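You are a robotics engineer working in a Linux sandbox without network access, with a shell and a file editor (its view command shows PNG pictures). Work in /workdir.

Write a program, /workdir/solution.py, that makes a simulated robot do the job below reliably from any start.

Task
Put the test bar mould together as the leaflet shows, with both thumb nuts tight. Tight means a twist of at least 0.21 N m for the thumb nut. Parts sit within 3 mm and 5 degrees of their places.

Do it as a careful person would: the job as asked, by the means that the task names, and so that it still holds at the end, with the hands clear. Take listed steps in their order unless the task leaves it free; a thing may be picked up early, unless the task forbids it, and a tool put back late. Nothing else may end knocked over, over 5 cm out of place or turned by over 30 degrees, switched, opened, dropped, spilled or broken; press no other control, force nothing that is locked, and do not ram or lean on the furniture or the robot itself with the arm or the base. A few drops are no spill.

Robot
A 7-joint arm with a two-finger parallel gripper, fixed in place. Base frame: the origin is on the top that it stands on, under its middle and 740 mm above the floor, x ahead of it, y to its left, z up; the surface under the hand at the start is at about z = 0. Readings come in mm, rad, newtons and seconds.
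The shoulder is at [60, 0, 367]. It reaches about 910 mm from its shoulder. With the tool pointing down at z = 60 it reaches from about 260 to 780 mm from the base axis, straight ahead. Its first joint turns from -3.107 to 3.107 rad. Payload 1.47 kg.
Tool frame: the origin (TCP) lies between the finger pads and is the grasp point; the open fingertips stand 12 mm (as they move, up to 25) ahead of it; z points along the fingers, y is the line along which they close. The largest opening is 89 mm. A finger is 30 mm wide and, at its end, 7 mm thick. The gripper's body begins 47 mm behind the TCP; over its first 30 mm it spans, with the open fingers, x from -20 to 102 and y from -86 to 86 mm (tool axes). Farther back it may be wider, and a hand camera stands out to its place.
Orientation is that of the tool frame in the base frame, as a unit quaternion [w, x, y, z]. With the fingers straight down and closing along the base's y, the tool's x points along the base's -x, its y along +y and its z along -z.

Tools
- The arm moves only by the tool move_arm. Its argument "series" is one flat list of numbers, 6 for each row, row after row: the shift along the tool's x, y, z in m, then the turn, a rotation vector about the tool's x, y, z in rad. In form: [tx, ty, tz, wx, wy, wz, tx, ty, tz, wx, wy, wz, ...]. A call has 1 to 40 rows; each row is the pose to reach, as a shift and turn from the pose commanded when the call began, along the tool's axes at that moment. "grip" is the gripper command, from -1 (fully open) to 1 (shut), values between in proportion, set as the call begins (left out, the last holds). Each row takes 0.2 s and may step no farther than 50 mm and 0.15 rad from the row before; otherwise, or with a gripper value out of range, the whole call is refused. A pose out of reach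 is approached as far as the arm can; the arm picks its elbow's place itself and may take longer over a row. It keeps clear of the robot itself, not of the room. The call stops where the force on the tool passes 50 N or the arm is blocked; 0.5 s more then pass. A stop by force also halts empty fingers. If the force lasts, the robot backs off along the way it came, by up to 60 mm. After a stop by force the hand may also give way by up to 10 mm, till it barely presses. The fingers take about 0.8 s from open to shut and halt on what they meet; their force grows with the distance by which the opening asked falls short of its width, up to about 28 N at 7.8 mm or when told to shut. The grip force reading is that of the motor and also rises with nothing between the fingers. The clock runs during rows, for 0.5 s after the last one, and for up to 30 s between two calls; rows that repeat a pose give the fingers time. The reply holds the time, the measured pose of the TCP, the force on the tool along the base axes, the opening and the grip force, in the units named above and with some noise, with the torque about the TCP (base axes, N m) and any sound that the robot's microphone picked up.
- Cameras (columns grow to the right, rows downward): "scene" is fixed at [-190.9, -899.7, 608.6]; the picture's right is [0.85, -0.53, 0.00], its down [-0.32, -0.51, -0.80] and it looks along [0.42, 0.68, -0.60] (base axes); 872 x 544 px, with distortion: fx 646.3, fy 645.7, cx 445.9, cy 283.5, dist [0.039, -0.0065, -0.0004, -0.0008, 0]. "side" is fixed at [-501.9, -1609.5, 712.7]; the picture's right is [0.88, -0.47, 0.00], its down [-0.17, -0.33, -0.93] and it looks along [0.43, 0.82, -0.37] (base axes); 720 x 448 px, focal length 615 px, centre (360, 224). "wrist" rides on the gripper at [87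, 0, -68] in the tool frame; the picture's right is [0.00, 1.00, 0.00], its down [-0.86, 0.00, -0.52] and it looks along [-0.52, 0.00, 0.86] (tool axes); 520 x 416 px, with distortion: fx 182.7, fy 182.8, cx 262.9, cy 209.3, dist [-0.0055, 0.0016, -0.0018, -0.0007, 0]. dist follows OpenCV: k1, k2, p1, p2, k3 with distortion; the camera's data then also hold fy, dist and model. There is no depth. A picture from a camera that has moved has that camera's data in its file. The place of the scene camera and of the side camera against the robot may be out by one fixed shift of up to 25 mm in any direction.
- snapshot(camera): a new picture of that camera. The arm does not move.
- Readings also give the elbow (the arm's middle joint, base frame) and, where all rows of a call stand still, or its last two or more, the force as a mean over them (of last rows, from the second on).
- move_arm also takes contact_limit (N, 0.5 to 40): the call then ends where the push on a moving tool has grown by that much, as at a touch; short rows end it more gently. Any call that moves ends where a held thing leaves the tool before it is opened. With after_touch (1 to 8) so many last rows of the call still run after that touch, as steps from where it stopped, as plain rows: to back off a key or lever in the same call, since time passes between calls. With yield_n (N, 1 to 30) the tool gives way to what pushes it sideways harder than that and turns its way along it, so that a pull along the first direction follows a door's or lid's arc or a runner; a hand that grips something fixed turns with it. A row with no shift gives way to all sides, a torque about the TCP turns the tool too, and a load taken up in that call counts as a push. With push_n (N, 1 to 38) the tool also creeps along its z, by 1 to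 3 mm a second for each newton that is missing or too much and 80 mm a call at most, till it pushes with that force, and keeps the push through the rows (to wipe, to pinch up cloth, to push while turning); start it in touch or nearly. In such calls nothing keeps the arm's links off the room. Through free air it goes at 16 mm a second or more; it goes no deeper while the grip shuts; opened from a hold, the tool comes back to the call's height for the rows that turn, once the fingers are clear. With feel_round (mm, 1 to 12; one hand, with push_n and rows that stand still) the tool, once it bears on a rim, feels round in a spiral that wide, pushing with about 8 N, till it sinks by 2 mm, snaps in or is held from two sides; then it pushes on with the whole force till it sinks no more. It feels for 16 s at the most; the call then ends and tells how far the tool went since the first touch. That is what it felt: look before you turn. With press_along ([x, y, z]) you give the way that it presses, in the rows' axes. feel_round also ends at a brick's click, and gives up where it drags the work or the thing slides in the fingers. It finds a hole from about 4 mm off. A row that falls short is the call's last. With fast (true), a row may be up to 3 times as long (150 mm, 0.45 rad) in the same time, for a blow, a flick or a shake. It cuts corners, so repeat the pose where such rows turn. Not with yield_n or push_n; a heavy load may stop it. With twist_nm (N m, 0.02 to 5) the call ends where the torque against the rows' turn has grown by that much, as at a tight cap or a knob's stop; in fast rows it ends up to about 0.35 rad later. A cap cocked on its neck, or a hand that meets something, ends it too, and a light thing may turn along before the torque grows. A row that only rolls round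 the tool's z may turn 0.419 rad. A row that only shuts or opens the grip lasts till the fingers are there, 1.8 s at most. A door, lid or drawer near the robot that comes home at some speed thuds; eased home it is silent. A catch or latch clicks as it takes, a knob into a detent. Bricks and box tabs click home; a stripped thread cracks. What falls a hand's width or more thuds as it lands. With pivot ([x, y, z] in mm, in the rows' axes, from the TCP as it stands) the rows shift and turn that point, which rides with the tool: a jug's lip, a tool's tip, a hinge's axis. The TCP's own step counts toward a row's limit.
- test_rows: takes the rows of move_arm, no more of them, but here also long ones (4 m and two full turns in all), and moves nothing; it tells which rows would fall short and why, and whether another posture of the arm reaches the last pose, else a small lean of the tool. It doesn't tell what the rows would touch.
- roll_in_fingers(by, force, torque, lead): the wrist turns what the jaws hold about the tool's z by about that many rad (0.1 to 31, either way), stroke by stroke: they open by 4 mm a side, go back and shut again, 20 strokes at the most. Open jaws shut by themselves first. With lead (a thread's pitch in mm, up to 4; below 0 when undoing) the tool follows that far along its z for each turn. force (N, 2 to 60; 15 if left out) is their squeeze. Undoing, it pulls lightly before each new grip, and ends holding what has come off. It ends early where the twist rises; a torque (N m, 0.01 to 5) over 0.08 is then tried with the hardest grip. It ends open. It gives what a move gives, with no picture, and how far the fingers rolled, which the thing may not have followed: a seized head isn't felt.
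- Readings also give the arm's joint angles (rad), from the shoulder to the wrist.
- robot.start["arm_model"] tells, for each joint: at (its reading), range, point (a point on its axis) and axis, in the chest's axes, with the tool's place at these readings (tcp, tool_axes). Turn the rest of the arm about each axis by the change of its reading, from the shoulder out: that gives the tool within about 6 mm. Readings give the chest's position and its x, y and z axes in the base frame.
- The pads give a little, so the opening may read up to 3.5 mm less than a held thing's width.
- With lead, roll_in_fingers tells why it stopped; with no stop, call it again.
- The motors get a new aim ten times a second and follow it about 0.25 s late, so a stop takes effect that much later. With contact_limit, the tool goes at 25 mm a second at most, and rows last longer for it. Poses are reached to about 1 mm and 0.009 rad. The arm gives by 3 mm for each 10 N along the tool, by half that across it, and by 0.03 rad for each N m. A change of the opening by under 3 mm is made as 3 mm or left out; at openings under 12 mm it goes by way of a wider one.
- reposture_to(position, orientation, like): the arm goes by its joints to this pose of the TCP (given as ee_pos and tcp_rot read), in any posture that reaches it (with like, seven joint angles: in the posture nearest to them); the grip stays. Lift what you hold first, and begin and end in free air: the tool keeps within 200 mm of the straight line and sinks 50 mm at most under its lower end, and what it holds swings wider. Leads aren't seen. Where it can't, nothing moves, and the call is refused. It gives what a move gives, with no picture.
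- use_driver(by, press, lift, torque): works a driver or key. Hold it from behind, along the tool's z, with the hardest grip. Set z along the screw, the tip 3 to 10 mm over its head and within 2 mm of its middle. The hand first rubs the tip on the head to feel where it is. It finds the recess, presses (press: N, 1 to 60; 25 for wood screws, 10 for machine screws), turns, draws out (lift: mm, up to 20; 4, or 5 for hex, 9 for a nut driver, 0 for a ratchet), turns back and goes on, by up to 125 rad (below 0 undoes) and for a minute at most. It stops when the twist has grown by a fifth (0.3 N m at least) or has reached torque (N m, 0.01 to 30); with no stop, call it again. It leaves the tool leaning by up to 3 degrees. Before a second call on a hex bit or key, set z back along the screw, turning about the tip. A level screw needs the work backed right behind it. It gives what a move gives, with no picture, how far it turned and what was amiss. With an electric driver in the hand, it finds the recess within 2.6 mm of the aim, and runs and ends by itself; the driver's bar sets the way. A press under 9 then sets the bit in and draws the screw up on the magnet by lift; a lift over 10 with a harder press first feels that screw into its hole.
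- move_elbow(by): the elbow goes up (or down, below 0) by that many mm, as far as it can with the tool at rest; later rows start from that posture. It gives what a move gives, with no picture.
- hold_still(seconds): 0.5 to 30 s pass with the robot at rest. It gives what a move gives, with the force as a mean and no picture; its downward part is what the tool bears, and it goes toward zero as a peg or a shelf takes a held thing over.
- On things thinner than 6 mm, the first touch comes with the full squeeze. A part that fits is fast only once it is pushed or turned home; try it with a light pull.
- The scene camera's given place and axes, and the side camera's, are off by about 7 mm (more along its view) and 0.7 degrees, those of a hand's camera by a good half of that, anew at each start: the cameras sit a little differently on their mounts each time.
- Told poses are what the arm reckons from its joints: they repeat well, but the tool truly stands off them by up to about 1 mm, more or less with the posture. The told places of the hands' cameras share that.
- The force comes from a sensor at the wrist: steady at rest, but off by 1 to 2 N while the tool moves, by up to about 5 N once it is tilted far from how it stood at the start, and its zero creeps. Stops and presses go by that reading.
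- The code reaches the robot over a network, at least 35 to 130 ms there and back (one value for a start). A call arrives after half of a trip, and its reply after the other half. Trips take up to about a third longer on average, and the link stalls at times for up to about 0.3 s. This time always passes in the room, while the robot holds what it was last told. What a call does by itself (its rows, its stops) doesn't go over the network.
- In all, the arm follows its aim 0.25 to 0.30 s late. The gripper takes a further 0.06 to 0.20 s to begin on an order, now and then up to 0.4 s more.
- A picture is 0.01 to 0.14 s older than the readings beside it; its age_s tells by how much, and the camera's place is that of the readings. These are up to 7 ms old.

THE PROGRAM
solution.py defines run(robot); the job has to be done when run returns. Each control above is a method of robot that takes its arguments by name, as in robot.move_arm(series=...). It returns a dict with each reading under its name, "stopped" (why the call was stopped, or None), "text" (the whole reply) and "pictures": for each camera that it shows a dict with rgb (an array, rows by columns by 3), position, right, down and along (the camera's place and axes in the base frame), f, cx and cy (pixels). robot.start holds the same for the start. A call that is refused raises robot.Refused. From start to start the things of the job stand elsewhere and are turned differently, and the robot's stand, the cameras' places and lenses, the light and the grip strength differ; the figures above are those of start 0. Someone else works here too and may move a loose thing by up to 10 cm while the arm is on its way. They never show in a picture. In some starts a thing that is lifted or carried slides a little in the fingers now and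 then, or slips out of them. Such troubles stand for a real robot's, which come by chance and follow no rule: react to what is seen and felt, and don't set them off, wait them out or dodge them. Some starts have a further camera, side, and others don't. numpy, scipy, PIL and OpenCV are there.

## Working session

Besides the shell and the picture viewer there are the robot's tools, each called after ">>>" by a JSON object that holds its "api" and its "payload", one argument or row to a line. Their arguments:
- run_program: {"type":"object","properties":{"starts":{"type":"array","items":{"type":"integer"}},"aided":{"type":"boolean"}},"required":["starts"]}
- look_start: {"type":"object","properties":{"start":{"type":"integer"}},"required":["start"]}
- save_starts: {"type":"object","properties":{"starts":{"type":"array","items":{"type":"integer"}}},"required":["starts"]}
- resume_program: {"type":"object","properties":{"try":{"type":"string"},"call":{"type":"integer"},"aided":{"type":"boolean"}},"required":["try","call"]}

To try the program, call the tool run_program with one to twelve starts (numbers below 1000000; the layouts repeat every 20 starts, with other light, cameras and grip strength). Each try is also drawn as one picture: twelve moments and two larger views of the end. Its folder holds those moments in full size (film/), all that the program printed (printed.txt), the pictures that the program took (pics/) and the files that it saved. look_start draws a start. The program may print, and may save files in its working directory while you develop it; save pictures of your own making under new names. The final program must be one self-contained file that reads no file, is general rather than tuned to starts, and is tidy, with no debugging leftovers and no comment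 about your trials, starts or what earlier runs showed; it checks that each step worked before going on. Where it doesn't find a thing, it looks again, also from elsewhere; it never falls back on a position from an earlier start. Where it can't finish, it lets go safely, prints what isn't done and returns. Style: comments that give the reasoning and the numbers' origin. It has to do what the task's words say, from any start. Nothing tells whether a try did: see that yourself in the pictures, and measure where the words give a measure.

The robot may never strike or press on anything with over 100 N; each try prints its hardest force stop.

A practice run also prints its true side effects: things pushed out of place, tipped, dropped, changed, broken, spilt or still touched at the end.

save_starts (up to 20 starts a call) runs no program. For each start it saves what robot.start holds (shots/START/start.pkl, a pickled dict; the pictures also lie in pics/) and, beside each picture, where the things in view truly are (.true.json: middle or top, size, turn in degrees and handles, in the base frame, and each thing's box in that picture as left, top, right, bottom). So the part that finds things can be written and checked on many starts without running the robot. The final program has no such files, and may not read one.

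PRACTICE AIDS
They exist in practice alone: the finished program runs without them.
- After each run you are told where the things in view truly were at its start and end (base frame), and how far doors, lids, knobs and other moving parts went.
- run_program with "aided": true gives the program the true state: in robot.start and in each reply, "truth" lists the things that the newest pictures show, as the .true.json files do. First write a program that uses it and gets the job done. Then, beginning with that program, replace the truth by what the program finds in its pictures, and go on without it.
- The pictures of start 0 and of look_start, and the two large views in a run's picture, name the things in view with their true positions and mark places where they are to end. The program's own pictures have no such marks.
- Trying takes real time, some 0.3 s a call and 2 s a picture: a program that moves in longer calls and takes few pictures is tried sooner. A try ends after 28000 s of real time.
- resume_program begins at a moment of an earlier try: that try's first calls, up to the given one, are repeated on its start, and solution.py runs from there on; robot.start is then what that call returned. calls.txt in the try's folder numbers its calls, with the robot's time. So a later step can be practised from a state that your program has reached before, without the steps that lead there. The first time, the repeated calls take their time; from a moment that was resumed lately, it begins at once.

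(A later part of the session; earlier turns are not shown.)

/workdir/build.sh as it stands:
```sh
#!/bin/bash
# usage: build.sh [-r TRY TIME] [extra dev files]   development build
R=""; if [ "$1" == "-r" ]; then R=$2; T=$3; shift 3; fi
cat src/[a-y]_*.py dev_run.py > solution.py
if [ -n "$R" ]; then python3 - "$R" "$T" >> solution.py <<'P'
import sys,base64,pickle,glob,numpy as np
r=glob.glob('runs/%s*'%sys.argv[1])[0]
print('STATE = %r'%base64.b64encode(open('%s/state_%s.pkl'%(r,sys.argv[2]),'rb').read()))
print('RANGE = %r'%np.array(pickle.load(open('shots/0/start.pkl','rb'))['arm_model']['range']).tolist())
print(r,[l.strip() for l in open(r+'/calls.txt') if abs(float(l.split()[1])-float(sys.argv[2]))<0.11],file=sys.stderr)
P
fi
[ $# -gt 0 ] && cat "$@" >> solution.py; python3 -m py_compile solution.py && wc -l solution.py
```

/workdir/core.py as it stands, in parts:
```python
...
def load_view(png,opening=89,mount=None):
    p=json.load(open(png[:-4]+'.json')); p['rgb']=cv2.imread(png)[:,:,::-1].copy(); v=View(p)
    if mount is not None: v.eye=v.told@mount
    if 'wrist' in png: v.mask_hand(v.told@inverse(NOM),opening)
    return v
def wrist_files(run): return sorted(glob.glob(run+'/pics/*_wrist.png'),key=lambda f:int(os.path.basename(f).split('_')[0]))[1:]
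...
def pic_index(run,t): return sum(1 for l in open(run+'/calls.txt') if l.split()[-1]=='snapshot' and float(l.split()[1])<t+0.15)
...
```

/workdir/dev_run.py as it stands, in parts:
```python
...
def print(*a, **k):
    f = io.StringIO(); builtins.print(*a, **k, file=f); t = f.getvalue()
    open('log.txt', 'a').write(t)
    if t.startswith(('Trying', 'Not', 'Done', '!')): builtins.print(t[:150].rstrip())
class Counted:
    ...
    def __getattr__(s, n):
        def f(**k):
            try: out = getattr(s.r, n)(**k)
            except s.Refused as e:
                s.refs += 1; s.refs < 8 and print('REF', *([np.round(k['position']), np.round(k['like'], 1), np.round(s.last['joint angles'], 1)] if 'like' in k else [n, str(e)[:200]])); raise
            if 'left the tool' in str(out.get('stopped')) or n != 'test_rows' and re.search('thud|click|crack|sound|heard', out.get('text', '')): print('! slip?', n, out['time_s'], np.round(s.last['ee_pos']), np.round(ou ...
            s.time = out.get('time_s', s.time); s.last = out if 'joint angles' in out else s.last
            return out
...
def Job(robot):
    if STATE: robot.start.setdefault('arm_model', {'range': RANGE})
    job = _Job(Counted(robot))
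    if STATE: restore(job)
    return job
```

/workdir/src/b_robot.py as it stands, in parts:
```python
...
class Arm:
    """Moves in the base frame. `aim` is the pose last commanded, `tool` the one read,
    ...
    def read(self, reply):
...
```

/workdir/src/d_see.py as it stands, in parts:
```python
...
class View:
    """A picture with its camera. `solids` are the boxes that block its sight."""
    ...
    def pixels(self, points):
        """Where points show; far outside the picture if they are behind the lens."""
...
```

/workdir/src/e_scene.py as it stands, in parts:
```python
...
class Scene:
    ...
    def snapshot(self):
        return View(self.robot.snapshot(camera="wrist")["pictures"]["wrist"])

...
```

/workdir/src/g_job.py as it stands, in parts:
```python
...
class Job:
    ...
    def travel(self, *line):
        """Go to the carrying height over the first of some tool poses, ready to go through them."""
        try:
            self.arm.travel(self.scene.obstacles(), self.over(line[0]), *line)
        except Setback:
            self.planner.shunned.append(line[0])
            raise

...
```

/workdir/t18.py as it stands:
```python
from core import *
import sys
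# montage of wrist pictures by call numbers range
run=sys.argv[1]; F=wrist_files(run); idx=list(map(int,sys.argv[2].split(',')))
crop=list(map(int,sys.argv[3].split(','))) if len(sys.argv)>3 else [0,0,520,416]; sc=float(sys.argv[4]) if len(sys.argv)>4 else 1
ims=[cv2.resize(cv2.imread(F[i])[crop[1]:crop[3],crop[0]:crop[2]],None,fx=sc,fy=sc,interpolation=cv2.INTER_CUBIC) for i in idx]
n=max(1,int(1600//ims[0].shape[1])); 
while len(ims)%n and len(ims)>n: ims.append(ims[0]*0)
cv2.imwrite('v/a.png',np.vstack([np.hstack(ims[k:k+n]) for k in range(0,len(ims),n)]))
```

View /workdir/runs/028_start14/film.png

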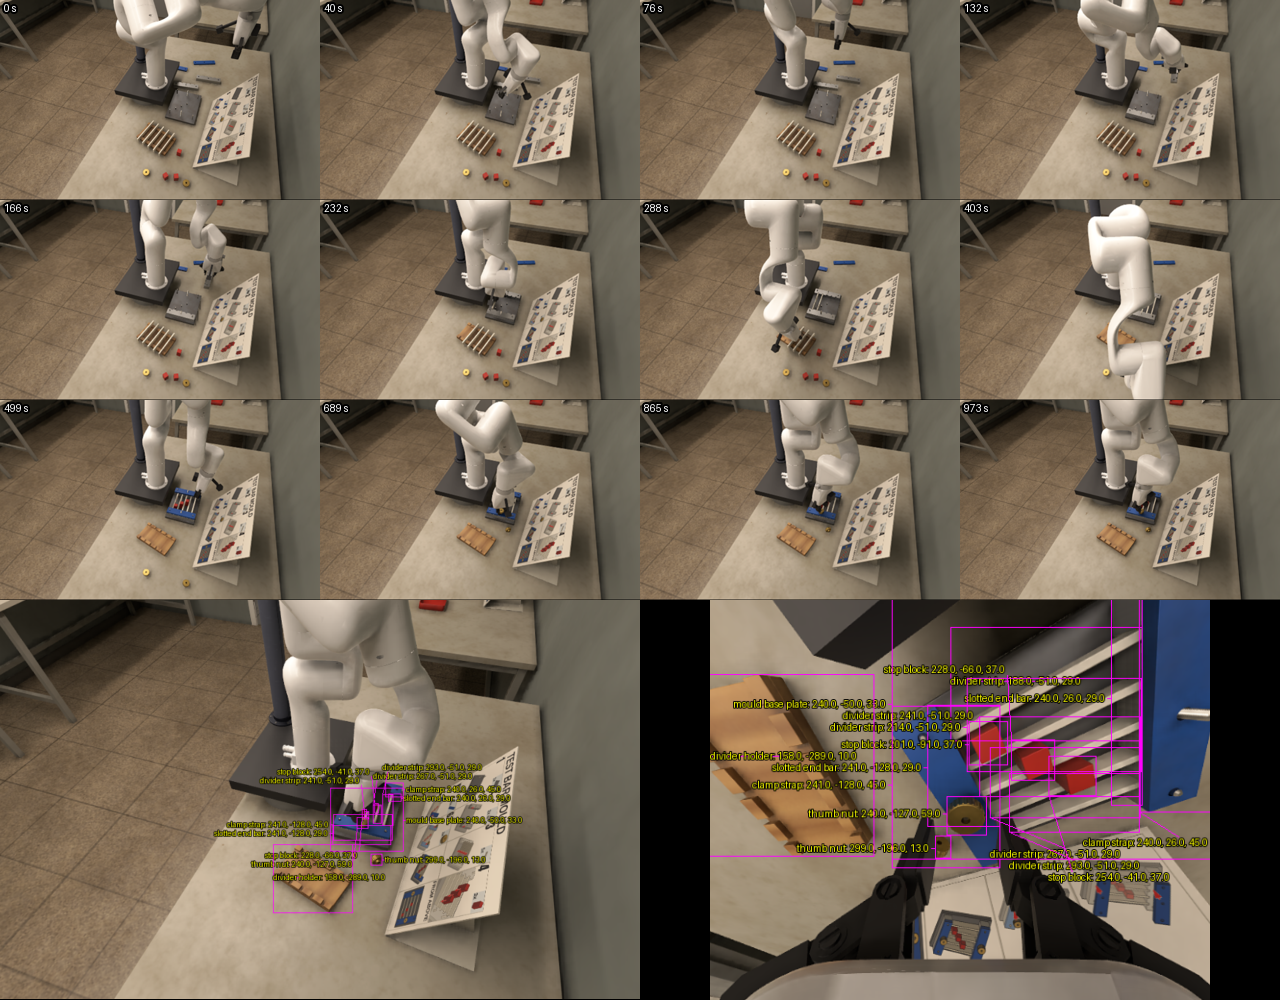

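```bash
cd /workdir; cat core.py; cat > t23.py <<'P'
from core import *
import sys
# crops round a world point in the last pictures of a run
def crops(run,pt,first,n=6,r=45,sc=4):
    F=wrist_files(run); out=[]
    for f in F[first:]:
        v=View(load_pic(f)); u=v.pixels(np.array([pt],float))[0]; d=np.linalg.norm(v.eye[:3,3]-pt)
        if r<u[0]<520-r and r<u[1]<330 and d<300:
            x,y=u.astype(int); out.append(cv2.resize(cv2.imread(f)[y-r:y+r,x-r:x+r],None,fx=sc,fy=sc,interpolation=cv2.INTER_CUBIC))
    out=out[:n]+[out[0]*0]*(n-len(out)); return np.hstack(out)
cv2.imwrite('v/a.png',np.vstack([crops('028_start10',[232,-324,9],-75,4),crops('028_start14',[299,-196,13],-14,4),crops('028_start17',[236,-58,10],-72,4,90,2)]))
P
python3 t23.py
```

```text
import glob,pickle
for _f in sorted(glob.glob('/workdir/src/[a-y]_*.py')): exec(compile(open(_f).read(),_f,'exec'))
np.set_printoptions(precision=3,suppress=True,linewidth=170)
def overlay(view,parts,others=None,sc=2,crop=None):
    im=cv2.resize(view.rgb[:,:,::-1],None,fx=sc,fy=sc,interpolation=cv2.INTER_CUBIC)
    m=cv2.resize(view.clear,None,fx=sc,fy=sc,interpolation=cv2.INTER_NEAREST)
    cs,_=cv2.findContours(m,cv2.RETR_LIST,cv2.CHAIN_APPROX_NONE); cv2.drawContours(im,cs,-1,(255,0,255),1)
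    for p in parts:
        o=joined(solids_of(q for q in parts if q is not p),boxes() if others is None else others)
        pl,f,n,w=view.edges(p,1.5,o); at=view.pixels(carry(p.at,pl)); ok=(np.abs(((at-f)*n).sum(1))<1)&(w>.3)
        for u,k in zip(at,ok): cv2.circle(im,tuple(int(round(x*16)) for x in (u+.5)*sc-.5),16,(0,255,0) if k else (0,0,255),-1,cv2.LINE_AA,4)
    if crop: im=im[crop[1]*sc:crop[3]*sc,crop[0]*sc:crop[2]*sc]
    return im
import json,os
NOM=np.eye(4); NOM[:3,:3]=np.array([[0,1,0],[-0.8563,0,-0.5165],[-0.5165,0,0.8563]]).T; NOM[:3,3]=[86.6,0,-68]
def load_view(png,opening=89,mount=None):
    p=json.load(open(png[:-4]+'.json')); p['rgb']=cv2.imread(png)[:,:,::-1].copy(); v=View(p)
    if mount is not None: v.eye=v.told@mount
    if 'wrist' in png: v.mask_hand(v.told@inverse(NOM),opening)
    return v
def wrist_files(run): return sorted(glob.glob(run+'/pics/*_wrist.png'),key=lambda f:int(os.path.basename(f).split('_')[0]))[1:]
def show(a): return '(%.1f,%.1f,%.1f|%.1f)'%(*a[:3,3],math.degrees(heading(a)))
NAMES={'slotted end bar':BAR,'clamp strap':STRAP,'divider strip':DIVIDER,'stop block':BLOCK,'thumb nut':NUT}
PLATES={1:(240,150,-90),5:(550,-240,180),7:(240,50,-90),9:(240,-150,-90),10:(240,-200,-90),15:(240,-150,-90)}
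def truth(i):
    T={}
    for c in ['scene','wrist','side']:
        for t in json.load(open(f'/workdir/shots/{i%20}/pics/000_{c}.true.json'))['things']: T[(t['name'],tuple(t['centre']))]=t
    P=[];plate=leaf=None
    for t in T.values():
        x,y=t['centre'][:2]; a=math.radians(t['yaw'])
        if t['name'] in NAMES:
            sh=NAMES[t['name']]; P.append(Part(sh,pose(x,y,HOLDER_FLOOR if sh is DIVIDER else 0,a+(PI/2 if sh in (BAR,STRAP) else 0))))
        if t['name']=='mould base plate': plate=Part(PLATE,pose(x,y,0,a))
        if t['name']=='leaflet': leaf=Part(LEAFLET,pose(x,y,0,a)@pose(0,-96.5))
    if plate is None: x,y,a=PLATES[i%20]; plate=Part(PLATE,pose(x,y,0,math.radians(a)))
    return plate,leaf,P
def start_of(run): return int(run.rstrip('/').split('start')[-1])
SH={s.name:s for s in (PLATE,BAR,STRAP,DIVIDER,BLOCK,NUT,HOLDER,LEAFLET)}
def state(run,t): return pickle.load(open(f'{run}/state_{t}.pkl','rb'))
def pic_index(run,t): return sum(1 for l in open(run+'/calls.txt') if l.split()[-1]=='snapshot' and float(l.split()[1])<t+0.15)
def st_view(run,S,i,opening):
    f=wrist_files(run)[i]; p=json.load(open(f[:-4]+'.json')); p['rgb']=cv2.imread(f)[:,:,::-1].copy(); v=View(p); v.eye=v.told@S['m']; v.mask_hand(v.told@inverse(S['t']),opening); return vTraceback (most recent call last):
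  File "/workdir/t23.py", line 11, in <module>
    cv2.imwrite('v/a.png',np.vstack([crops('028_start10',[232,-324,9],-75,4),crops('028_start14',[299,-196,13],-14,4),crops('028_start17',[236,-58,10],-72,4,90,2)]))
                                     ~~~~~^^^^^^^^^^^^^^^^^^^^^^^^^^^^^^^^^^
  File "/workdir/t23.py", line 10, in crops
    out=out[:n]+[out[0]*0]*(n-len(out)); return np.hstack(out)
                 ~~~^^^
IndexError: list index out of range
```

```bash
cd /workdir; cat > t23.py <<'P'
from core import *
import sys
def crops(run,pt,t,n=6,r=45,sc=4):
    run='runs/'+run; F=wrist_files(run); out=[]
    for f in F[pic_index(run,t):]:
        v=load_view(f); u=v.pixels(np.array([pt],float))[0]; d=np.linalg.norm(v.eye[:3,3]-pt)
        if r<u[0]<520-r and r<u[1]<330 and d<330:
            x,y=u.astype(int); out.append(cv2.resize(cv2.imread(f)[y-r:y+r,x-r:x+r],None,fx=sc,fy=sc,interpolation=cv2.INTER_CUBIC))
    out=out[:n]+[np.zeros((2*r*sc,2*r*sc,3),np.uint8)]*(n-len(out)); return np.hstack(out)
cv2.imwrite('v/a.png',np.vstack([crops('028_start10',[232,-324,9],419,4,36,5),crops('028_start14',[299,-196,13],527,4,36,5),crops('028_start17',[236,-58,10],445,4,90,2)]))
P
python3 t23.py
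```

```text
(no output)
```

View /workdir/v/a.png

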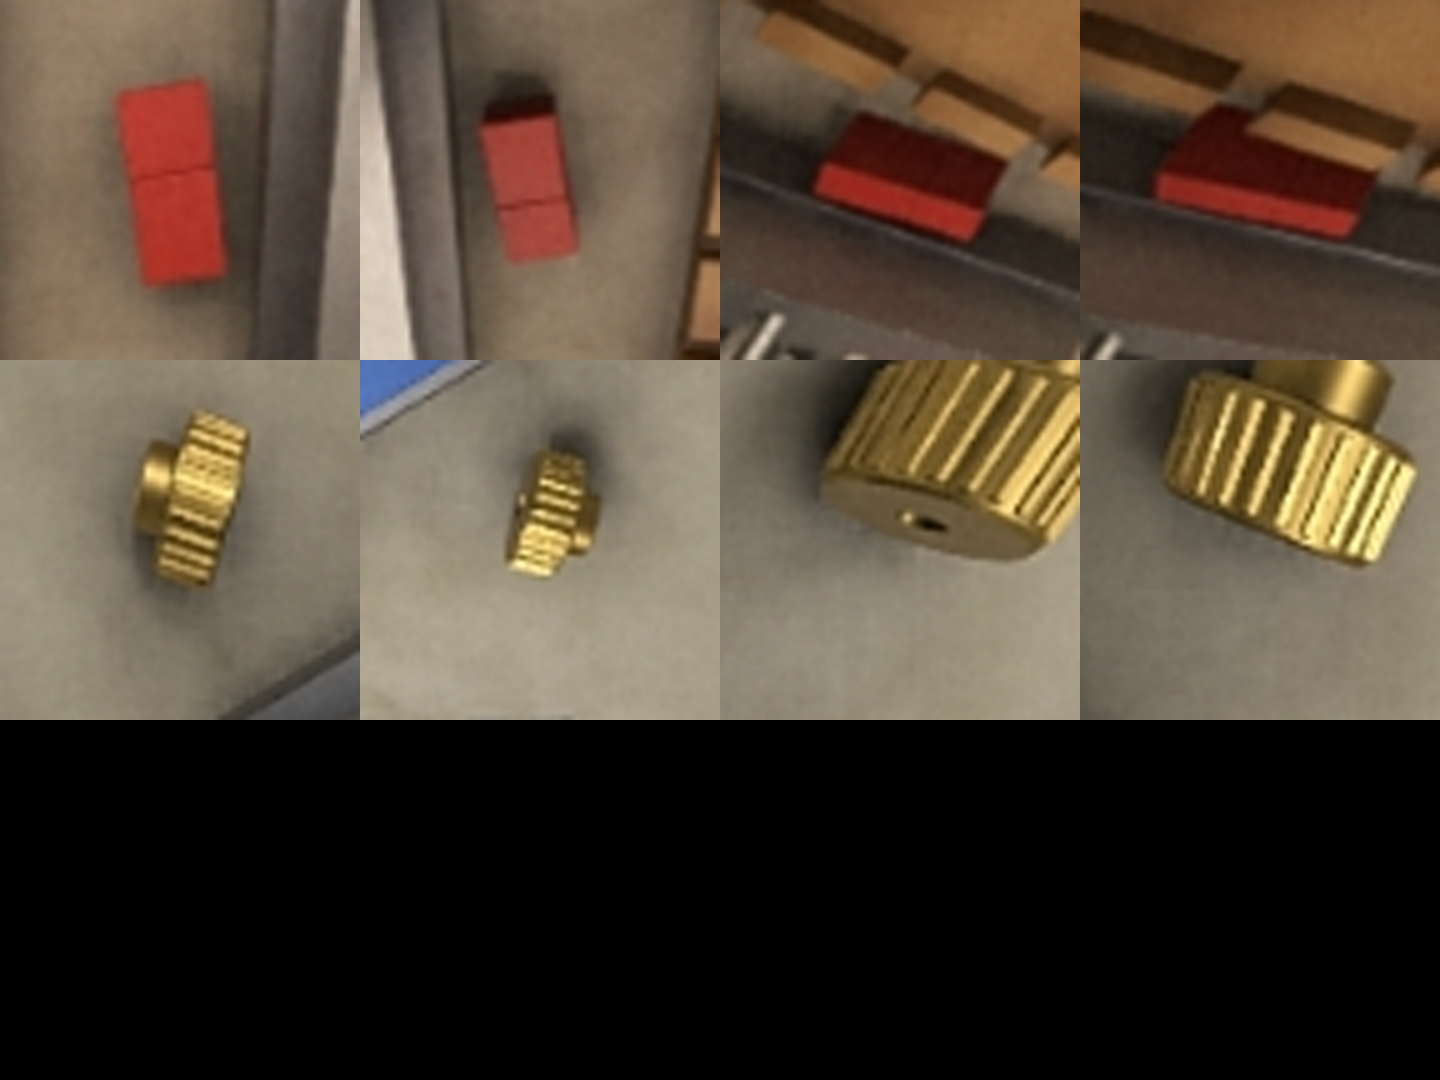

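```bash
cd /workdir; cat > solution.py <<'P'
import numpy as np
def run(robot):
    s=robot.start
    print({k:s[k] for k in ('ee_pos','tcp_rot','joint angles','force','elbow','stopped')})
    robot.snapshot(camera='scene')
P
```

```text
(no output)
```

>>> {"api": "resume_program", "payload": {
  "try": "028_start14",
  "call": 389,
  "aided": true
}}

```text
start 14: the program ran to its end; ended at 508 s after 1 calls; force stops 1, the hardest at 63 N; side effects: mould strap0 is still touched; picture: runs/029_start14/film.png
truly, at the start (base frame, mm): slotted end bar middle [212.0, 110.0, 11.0], turned -85.0 degrees; clamp strap middle [107.0, 272.0, 5.0], turned -91.0 degrees; slotted end bar middle [334.0, 211.0, 11.0], turned -87.0 degrees; clamp strap middle [279.0, 382.0, 5.0], turned -71.0 degrees; divider strip middle [97.0, -271.0, 23.0], turned -107.0 degrees; divider strip middle [128.0, -280.0, 23.0], turned -107.0 degrees; divider strip middle [158.0, -289.0, 23.0], turned -107.0 degrees; divider strip middle [189.0, -299.0, 23.0], turned -107.0 degrees; divider strip middle [220.0, -308.0, 23.0], turned -107.0 degrees; stop block middle [258.0, -451.0, 19.0], turned -131.0 degrees; stop block middle [286.0, -330.0, 19.0], turned -93.0 degrees; stop block middle [301.0, -440.0, 19.0], turned -67.0 degrees; thumb nut middle [173.0, -459.0, 9.0], turned -99.0 degrees; thumb nut middle [348.0, -448.0, 9.0], turned -67.0 degrees; leaflet middle [471.0, -172.0, 133.0], turned -94.0 degrees; mould base plate middle [240.0, -50.0, 33.0], turned -90.0 degrees
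truly, at the end (base frame, mm): slotted end bar middle [239.0, 24.0, 29.0], turned 90.0 degrees; clamp strap middle [240.0, 24.0, 45.0], turned -90.0 degrees; slotted end bar middle [240.0, -130.0, 29.0], turned -90.0 degrees; clamp strap middle [241.0, -130.0, 45.0], turned -90.0 degrees; divider strip middle [187.0, -54.0, 29.0], turned -90.0 degrees; divider strip middle [214.0, -54.0, 29.0], turned -90.0 degrees; divider strip middle [240.0, -53.0, 29.0], turned -89.0 degrees; divider strip middle [266.0, -53.0, 29.0], turned -90.0 degrees; divider strip middle [292.0, -53.0, 29.0], turned -90.0 degrees; stop block middle [201.0, -93.0, 37.0], turned -90.0 degrees; stop block middle [253.0, -42.0, 37.0], turned -90.0 degrees; stop block middle [227.0, -68.0, 37.0], turned -89.0 degrees; thumb nut middle [173.0, -459.0, 9.0], turned -99.0 degrees; thumb nut middle [348.0, -448.0, 9.0], turned -67.0 degrees; mould base plate middle [240.0, -52.0, 33.0], turned -90.0 degrees; leaflet middle [471.0, -172.0, 133.0], turned -94.0 degrees
{'ee_pos': [244.9, -1.9, 72.8], 'tcp_rot': [-0.141, 0.913, -0.187, -0.334], 'joint angles': [0.412, 0.403, -0.599, 2.613, 0.56, 1.016, -0.332], 'force': [0.7, 0.9, 0.6], 'elbow': [213.9, 35.0, 620.0], 'stopped': 'the force on the tool passed its limit at 63 N (the readings are from after the stop); the commanded pose is now the measured one'}
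```

```bash
cd /workdir; python3 - <<'P'
s=open('dev_run.py').read()
s=s.replace("""            s.time = out.get('time_s', s.time);""","""            if n == 'reposture_to' and (out['stopped'] or np.abs(np.array(out['joint angles']) - k['like']).max() > 0.25): print('OFF', np.round(s.last['joint angles'], 2), 'like', np.round(k['like'], 2), 'got', np.round(out['joint angles'], 2), np.round(k['position']), np.round(out['ee_pos']))
            s.time = out.get('time_s', s.time);""")
open('dev_run.py','w').write(s)
P
cat > dev_x.py <<'P'
_go = Arm.go
def go(self, goal, posture):
    print('! go', self.joints.round(2), posture.round(2), goal[:3,3].round()); _go(self, goal, posture)
Arm.go = go
Job.take = lambda self, plan: (self.travel(plan.start @ plan.hold), exit())
Job.recover = lambda self: exit()
P
./build.sh -r 028_start14 501.6 dev_x.py
```

```text
1716 solution.pyruns/028_start14 ['381 501.6 s move_arm', '382 501.6 s snapshot']
```

>>> {"api": "resume_program", "payload": {
  "try": "028_start14",
  "call": 382,
  "aided": true
}}

```text
start 14: the program ran to its end; ended at 942 s after 155 calls; force stops 1, the hardest at 50 N; side effects: none; picture: runs/030_start14/film.png
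truly, at the start (base frame, mm): slotted end bar middle [212.0, 110.0, 11.0], turned -85.0 degrees; clamp strap middle [107.0, 272.0, 5.0], turned -91.0 degrees; slotted end bar middle [334.0, 211.0, 11.0], turned -87.0 degrees; clamp strap middle [279.0, 382.0, 5.0], turned -71.0 degrees; divider strip middle [97.0, -271.0, 23.0], turned -107.0 degrees; divider strip middle [128.0, -280.0, 23.0], turned -107.0 degrees; divider strip middle [158.0, -289.0, 23.0], turned -107.0 degrees; divider strip middle [189.0, -299.0, 23.0], turned -107.0 degrees; divider strip middle [220.0, -308.0, 23.0], turned -107.0 degrees; stop block middle [258.0, -451.0, 19.0], turned -131.0 degrees; stop block middle [286.0, -330.0, 19.0], turned -93.0 degrees; stop block middle [301.0, -440.0, 19.0], turned -67.0 degrees; thumb nut middle [173.0, -459.0, 9.0], turned -99.0 degrees; thumb nut middle [348.0, -448.0, 9.0], turned -67.0 degrees; leaflet middle [471.0, -172.0, 133.0], turned -94.0 degrees; mould base plate middle [240.0, -50.0, 33.0], turned -90.0 degrees
truly, at the end (base frame, mm): slotted end bar middle [240.0, 25.0, 29.0], turned 90.0 degrees; clamp strap middle [240.0, 25.0, 45.0], turned -90.0 degrees; slotted end bar middle [240.0, -129.0, 29.0], turned -90.0 degrees; clamp strap middle [240.0, -129.0, 45.0], turned -90.0 degrees; divider strip middle [187.0, -53.0, 29.0], turned -90.0 degrees; divider strip middle [214.0, -53.0, 29.0], turned -90.0 degrees; divider strip middle [240.0, -53.0, 29.0], turned -90.0 degrees; divider strip middle [266.0, -53.0, 29.0], turned -90.0 degrees; divider strip middle [292.0, -53.0, 29.0], turned -90.0 degrees; stop block middle [201.0, -92.0, 37.0], turned -90.0 degrees; stop block middle [253.0, -42.0, 37.0], turned -90.0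 degrees; stop block middle [227.0, -67.0, 37.0], turned -90.0 degrees; thumb nut middle [268.0, -167.0, 13.0], turned 176.0 degrees; thumb nut middle [239.0, -129.0, 59.0], turned -92.0 degrees; mould base plate middle [239.0, -52.0, 33.0], turned -90.0 degrees; divider holder middle [158.0, -289.0, 10.0], turned -107.0 degrees
d thumb nut [ 306. -132.   95.] 0.0
! go [-0.48 -0.08 -0.03  2.79  0.05  0.57  0.23] [-0.43 -0.27  0.05  2.91  0.03  0.51  1.69] [ 321. -107.  155.]
! go [-0.45 -0.27  0.07  2.9   0.04  0.51  1.68] [-0.51 -0.27  0.02  2.91  0.01  0.51 -0.02] [ 307. -134.  154.]
! go [-0.46 -0.27 -0.04  2.91 -0.02  0.51  0.  ] [-0.57 -0.28 -0.03  2.91 -0.02  0.51 -1.63] [ 291. -158.  155.]
! go [-0.53 -0.28 -0.08  2.91 -0.04  0.51 -1.62] [-0.23 -0.4   0.03  2.82 -0.09  0.89 -0.88] [306. -66. 196.]
! go [-0.23 -0.4   0.03  2.82 -0.09  0.89 -0.88] [-0.05 -0.47  0.09  2.76 -0.11  1.12 -0.43] [293. -19. 228.]
! go [-0.05 -0.47  0.09  2.76 -0.11  1.11 -0.44] [-0.07 -0.45  0.12  2.75 -0.1   1.11  0.41] [297. -18. 226.]
! go [-0.07 -0.45  0.12  2.75 -0.1   1.11  0.41] [-0.08 -0.43  0.14  2.74 -0.09  1.1   1.17] [301. -16. 225.]
! go [-0.09 -0.44  0.15  2.74 -0.09  1.1   1.17] [-0.1  -0.42  0.16  2.73 -0.09  1.09  1.94] [304. -14. 224.]
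! go [-0.12 -0.42  0.18  2.73 -0.08  1.09  1.94] [-0.11 -0.4   0.18  2.72 -0.08  1.08  2.71] [308. -11. 222.]
! go [-0.12 -0.4   0.19  2.72 -0.08  1.08  2.7 ] [-0.33 -0.17  0.14  2.49 -0.07  1.06  1.92] [373. -80. 233.]
! go [-0.33 -0.17  0.13  2.48 -0.08  1.06  1.92] [-0.58  0.09  0.07  2.21 -0.07  1.03  0.99] [ 415. -211.  227.]
! go [-0.46  0.09 -0.05  2.21 -0.06  1.03  0.98] [-0.96  0.49 -0.02  1.79 -0.07  0.99 -0.41] [ 350. -451.  181.]
! go [-0.95  0.49 -0.03  1.8  -0.06  0.99 -0.42] [-0.98  0.62 -0.    1.82 -0.09  0.84 -0.39] [ 350. -451.  111.]
! go [-0.96  0.6  -0.02  1.83 -0.08  0.84 -0.4 ] [-0.24  0.09 -0.44  2.49 -0.26  0.68  0.09] [ 334. -264.  159.]
! go [-0.26  0.09 -0.42  2.48 -0.26  0.68  0.09] [ 0.34 -0.32 -0.79  3.01 -0.4   0.55  0.49] [266. -58. 117.]
! go [ 0.34 -0.31 -0.78  3.01 -0.4   0.55  0.48] [-0.42 -0.22 -0.23  2.99 -0.14  0.52  0.01] [ 242. -130.  117.]
! go [-0.4  -0.18 -0.25  2.99 -0.11  0.48  0.04] [ 0.38 -0.65 -1.4   3.01 -1.24  0.69 -0.35] [ 241. -130.  109.]
Trying again: no way was found to take the thumb nut
Trying again: no way was found to take the thumb nut
Trying again: no way was found to take the thumb nut
Trying again: no way was found to take the thumb nut
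Trying again: no way was found to take the thumb nut
Trying again: no way was found to take the thumb nut
Trying again: no way was found to take the thumb nut
Trying again: no way was found to take the thumb nut
Trying again: no way was found to take the thumb nut
Trying again: no way was found to take the thumb nut
Not done: gave up after ten attempts
```

```bash
cd /workdir; head -12 runs/030_start14/log.txt | cut -c1-260; grep OFF runs/030_start14/log.txt | cut -c1-250
```

```text
== thumb nut @500.7 
plan 2.2 (349.0,-450.0,0.0|-59.7) [1.67 0.00 -32.78|0.000 -0.150 0.000] (77.0,0.0,56.0|60.0) 0
! go [ 0.11 -0.13 -0.    2.94  0.03  0.48  0.07] [ 0.14 -0.17 -0.04  2.86  0.01  0.6   0.09] [318.  30. 135.]
! go [ 0.11 -0.17  0.    2.86  0.03  0.6   0.08] [ 0.23  0.04 -0.22  2.78  0.21  0.72 -0.04] [281.  21. 101.]
! go [ 0.08  0.04 -0.08  2.78  0.2   0.72 -0.04] [ 0.39  0.32 -0.51  2.67  0.44  0.89 -0.21] [244.  -3.  71.]
! go [ 0.35  0.3  -0.48  2.66  0.44  0.91 -0.22] [ 0.71  0.88 -1.1   2.46  0.92  1.22 -0.54] [ 273. -106.   59.]
OFF [ 0.35  0.3  -0.48  2.66  0.44  0.91 -0.22] like [ 0.71  0.88 -1.1   2.46  0.92  1.22 -0.54] got [ 0.39  0.36 -0.56  2.63  0.53  0.98 -0.29] [ 273. -106.   59.] [248.   1.  75.]
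Trying again: stopped on the way: the force on the tool passed its limit at 50 N (the readings are from after the stop); the commanded pose is now the measured one
== setback @509.1 
plan 2.2 (173.3,-461.6,-0.0|-89.9) [1.67 0.00 -32.78|0.000 -0.150 0.000] (77.0,0.0,56.0|60.0) 0
! go [ 0.43  0.18 -0.64  2.67  0.36  1.06 -0.15] [-0.31  0.33 -0.47  2.37  0.31  0.91 -0.05] [ 306. -225.  106.]
! go [-0.32  0.33 -0.47  2.37  0.31  0.91 -0.05] [-1.05  0.49 -0.3   2.06  0.25  0.77  0.05] [ 173. -463.  111.]
OFF [ 0.35  0.3  -0.48  2.66  0.44  0.91 -0.22] like [ 0.71  0.88 -1.1   2.46  0.92  1.22 -0.54] got [ 0.39  0.36 -0.56  2.63  0.53  0.98 -0.29] [ 273. -106.   59.] [248.   1.  75.]
OFF [-1.02  0.47 -0.33  2.08  0.26  0.78  0.04] like [-0.39 -0.25  0.12  3.02  0.13  0.52  0.13] got [-0.48 -0.08 -0.02  2.8   0.05  0.56  0.24] [266. -58. 117.] [ 307. -131.  128.]
```

```bash
cd /workdir; python3 - <<'P'
from core import *
print(pic_index('runs/028_start17',301.4))
P
i=$(python3 -c "
from core import *
print(pic_index('runs/028_start17',301.4))"); python3 t18.py runs/028_start17 $i,$((i+1)),$((i+2)),$((i+3)),$((i+4)) 110,0,410,330 1.6
```

```text
45
```

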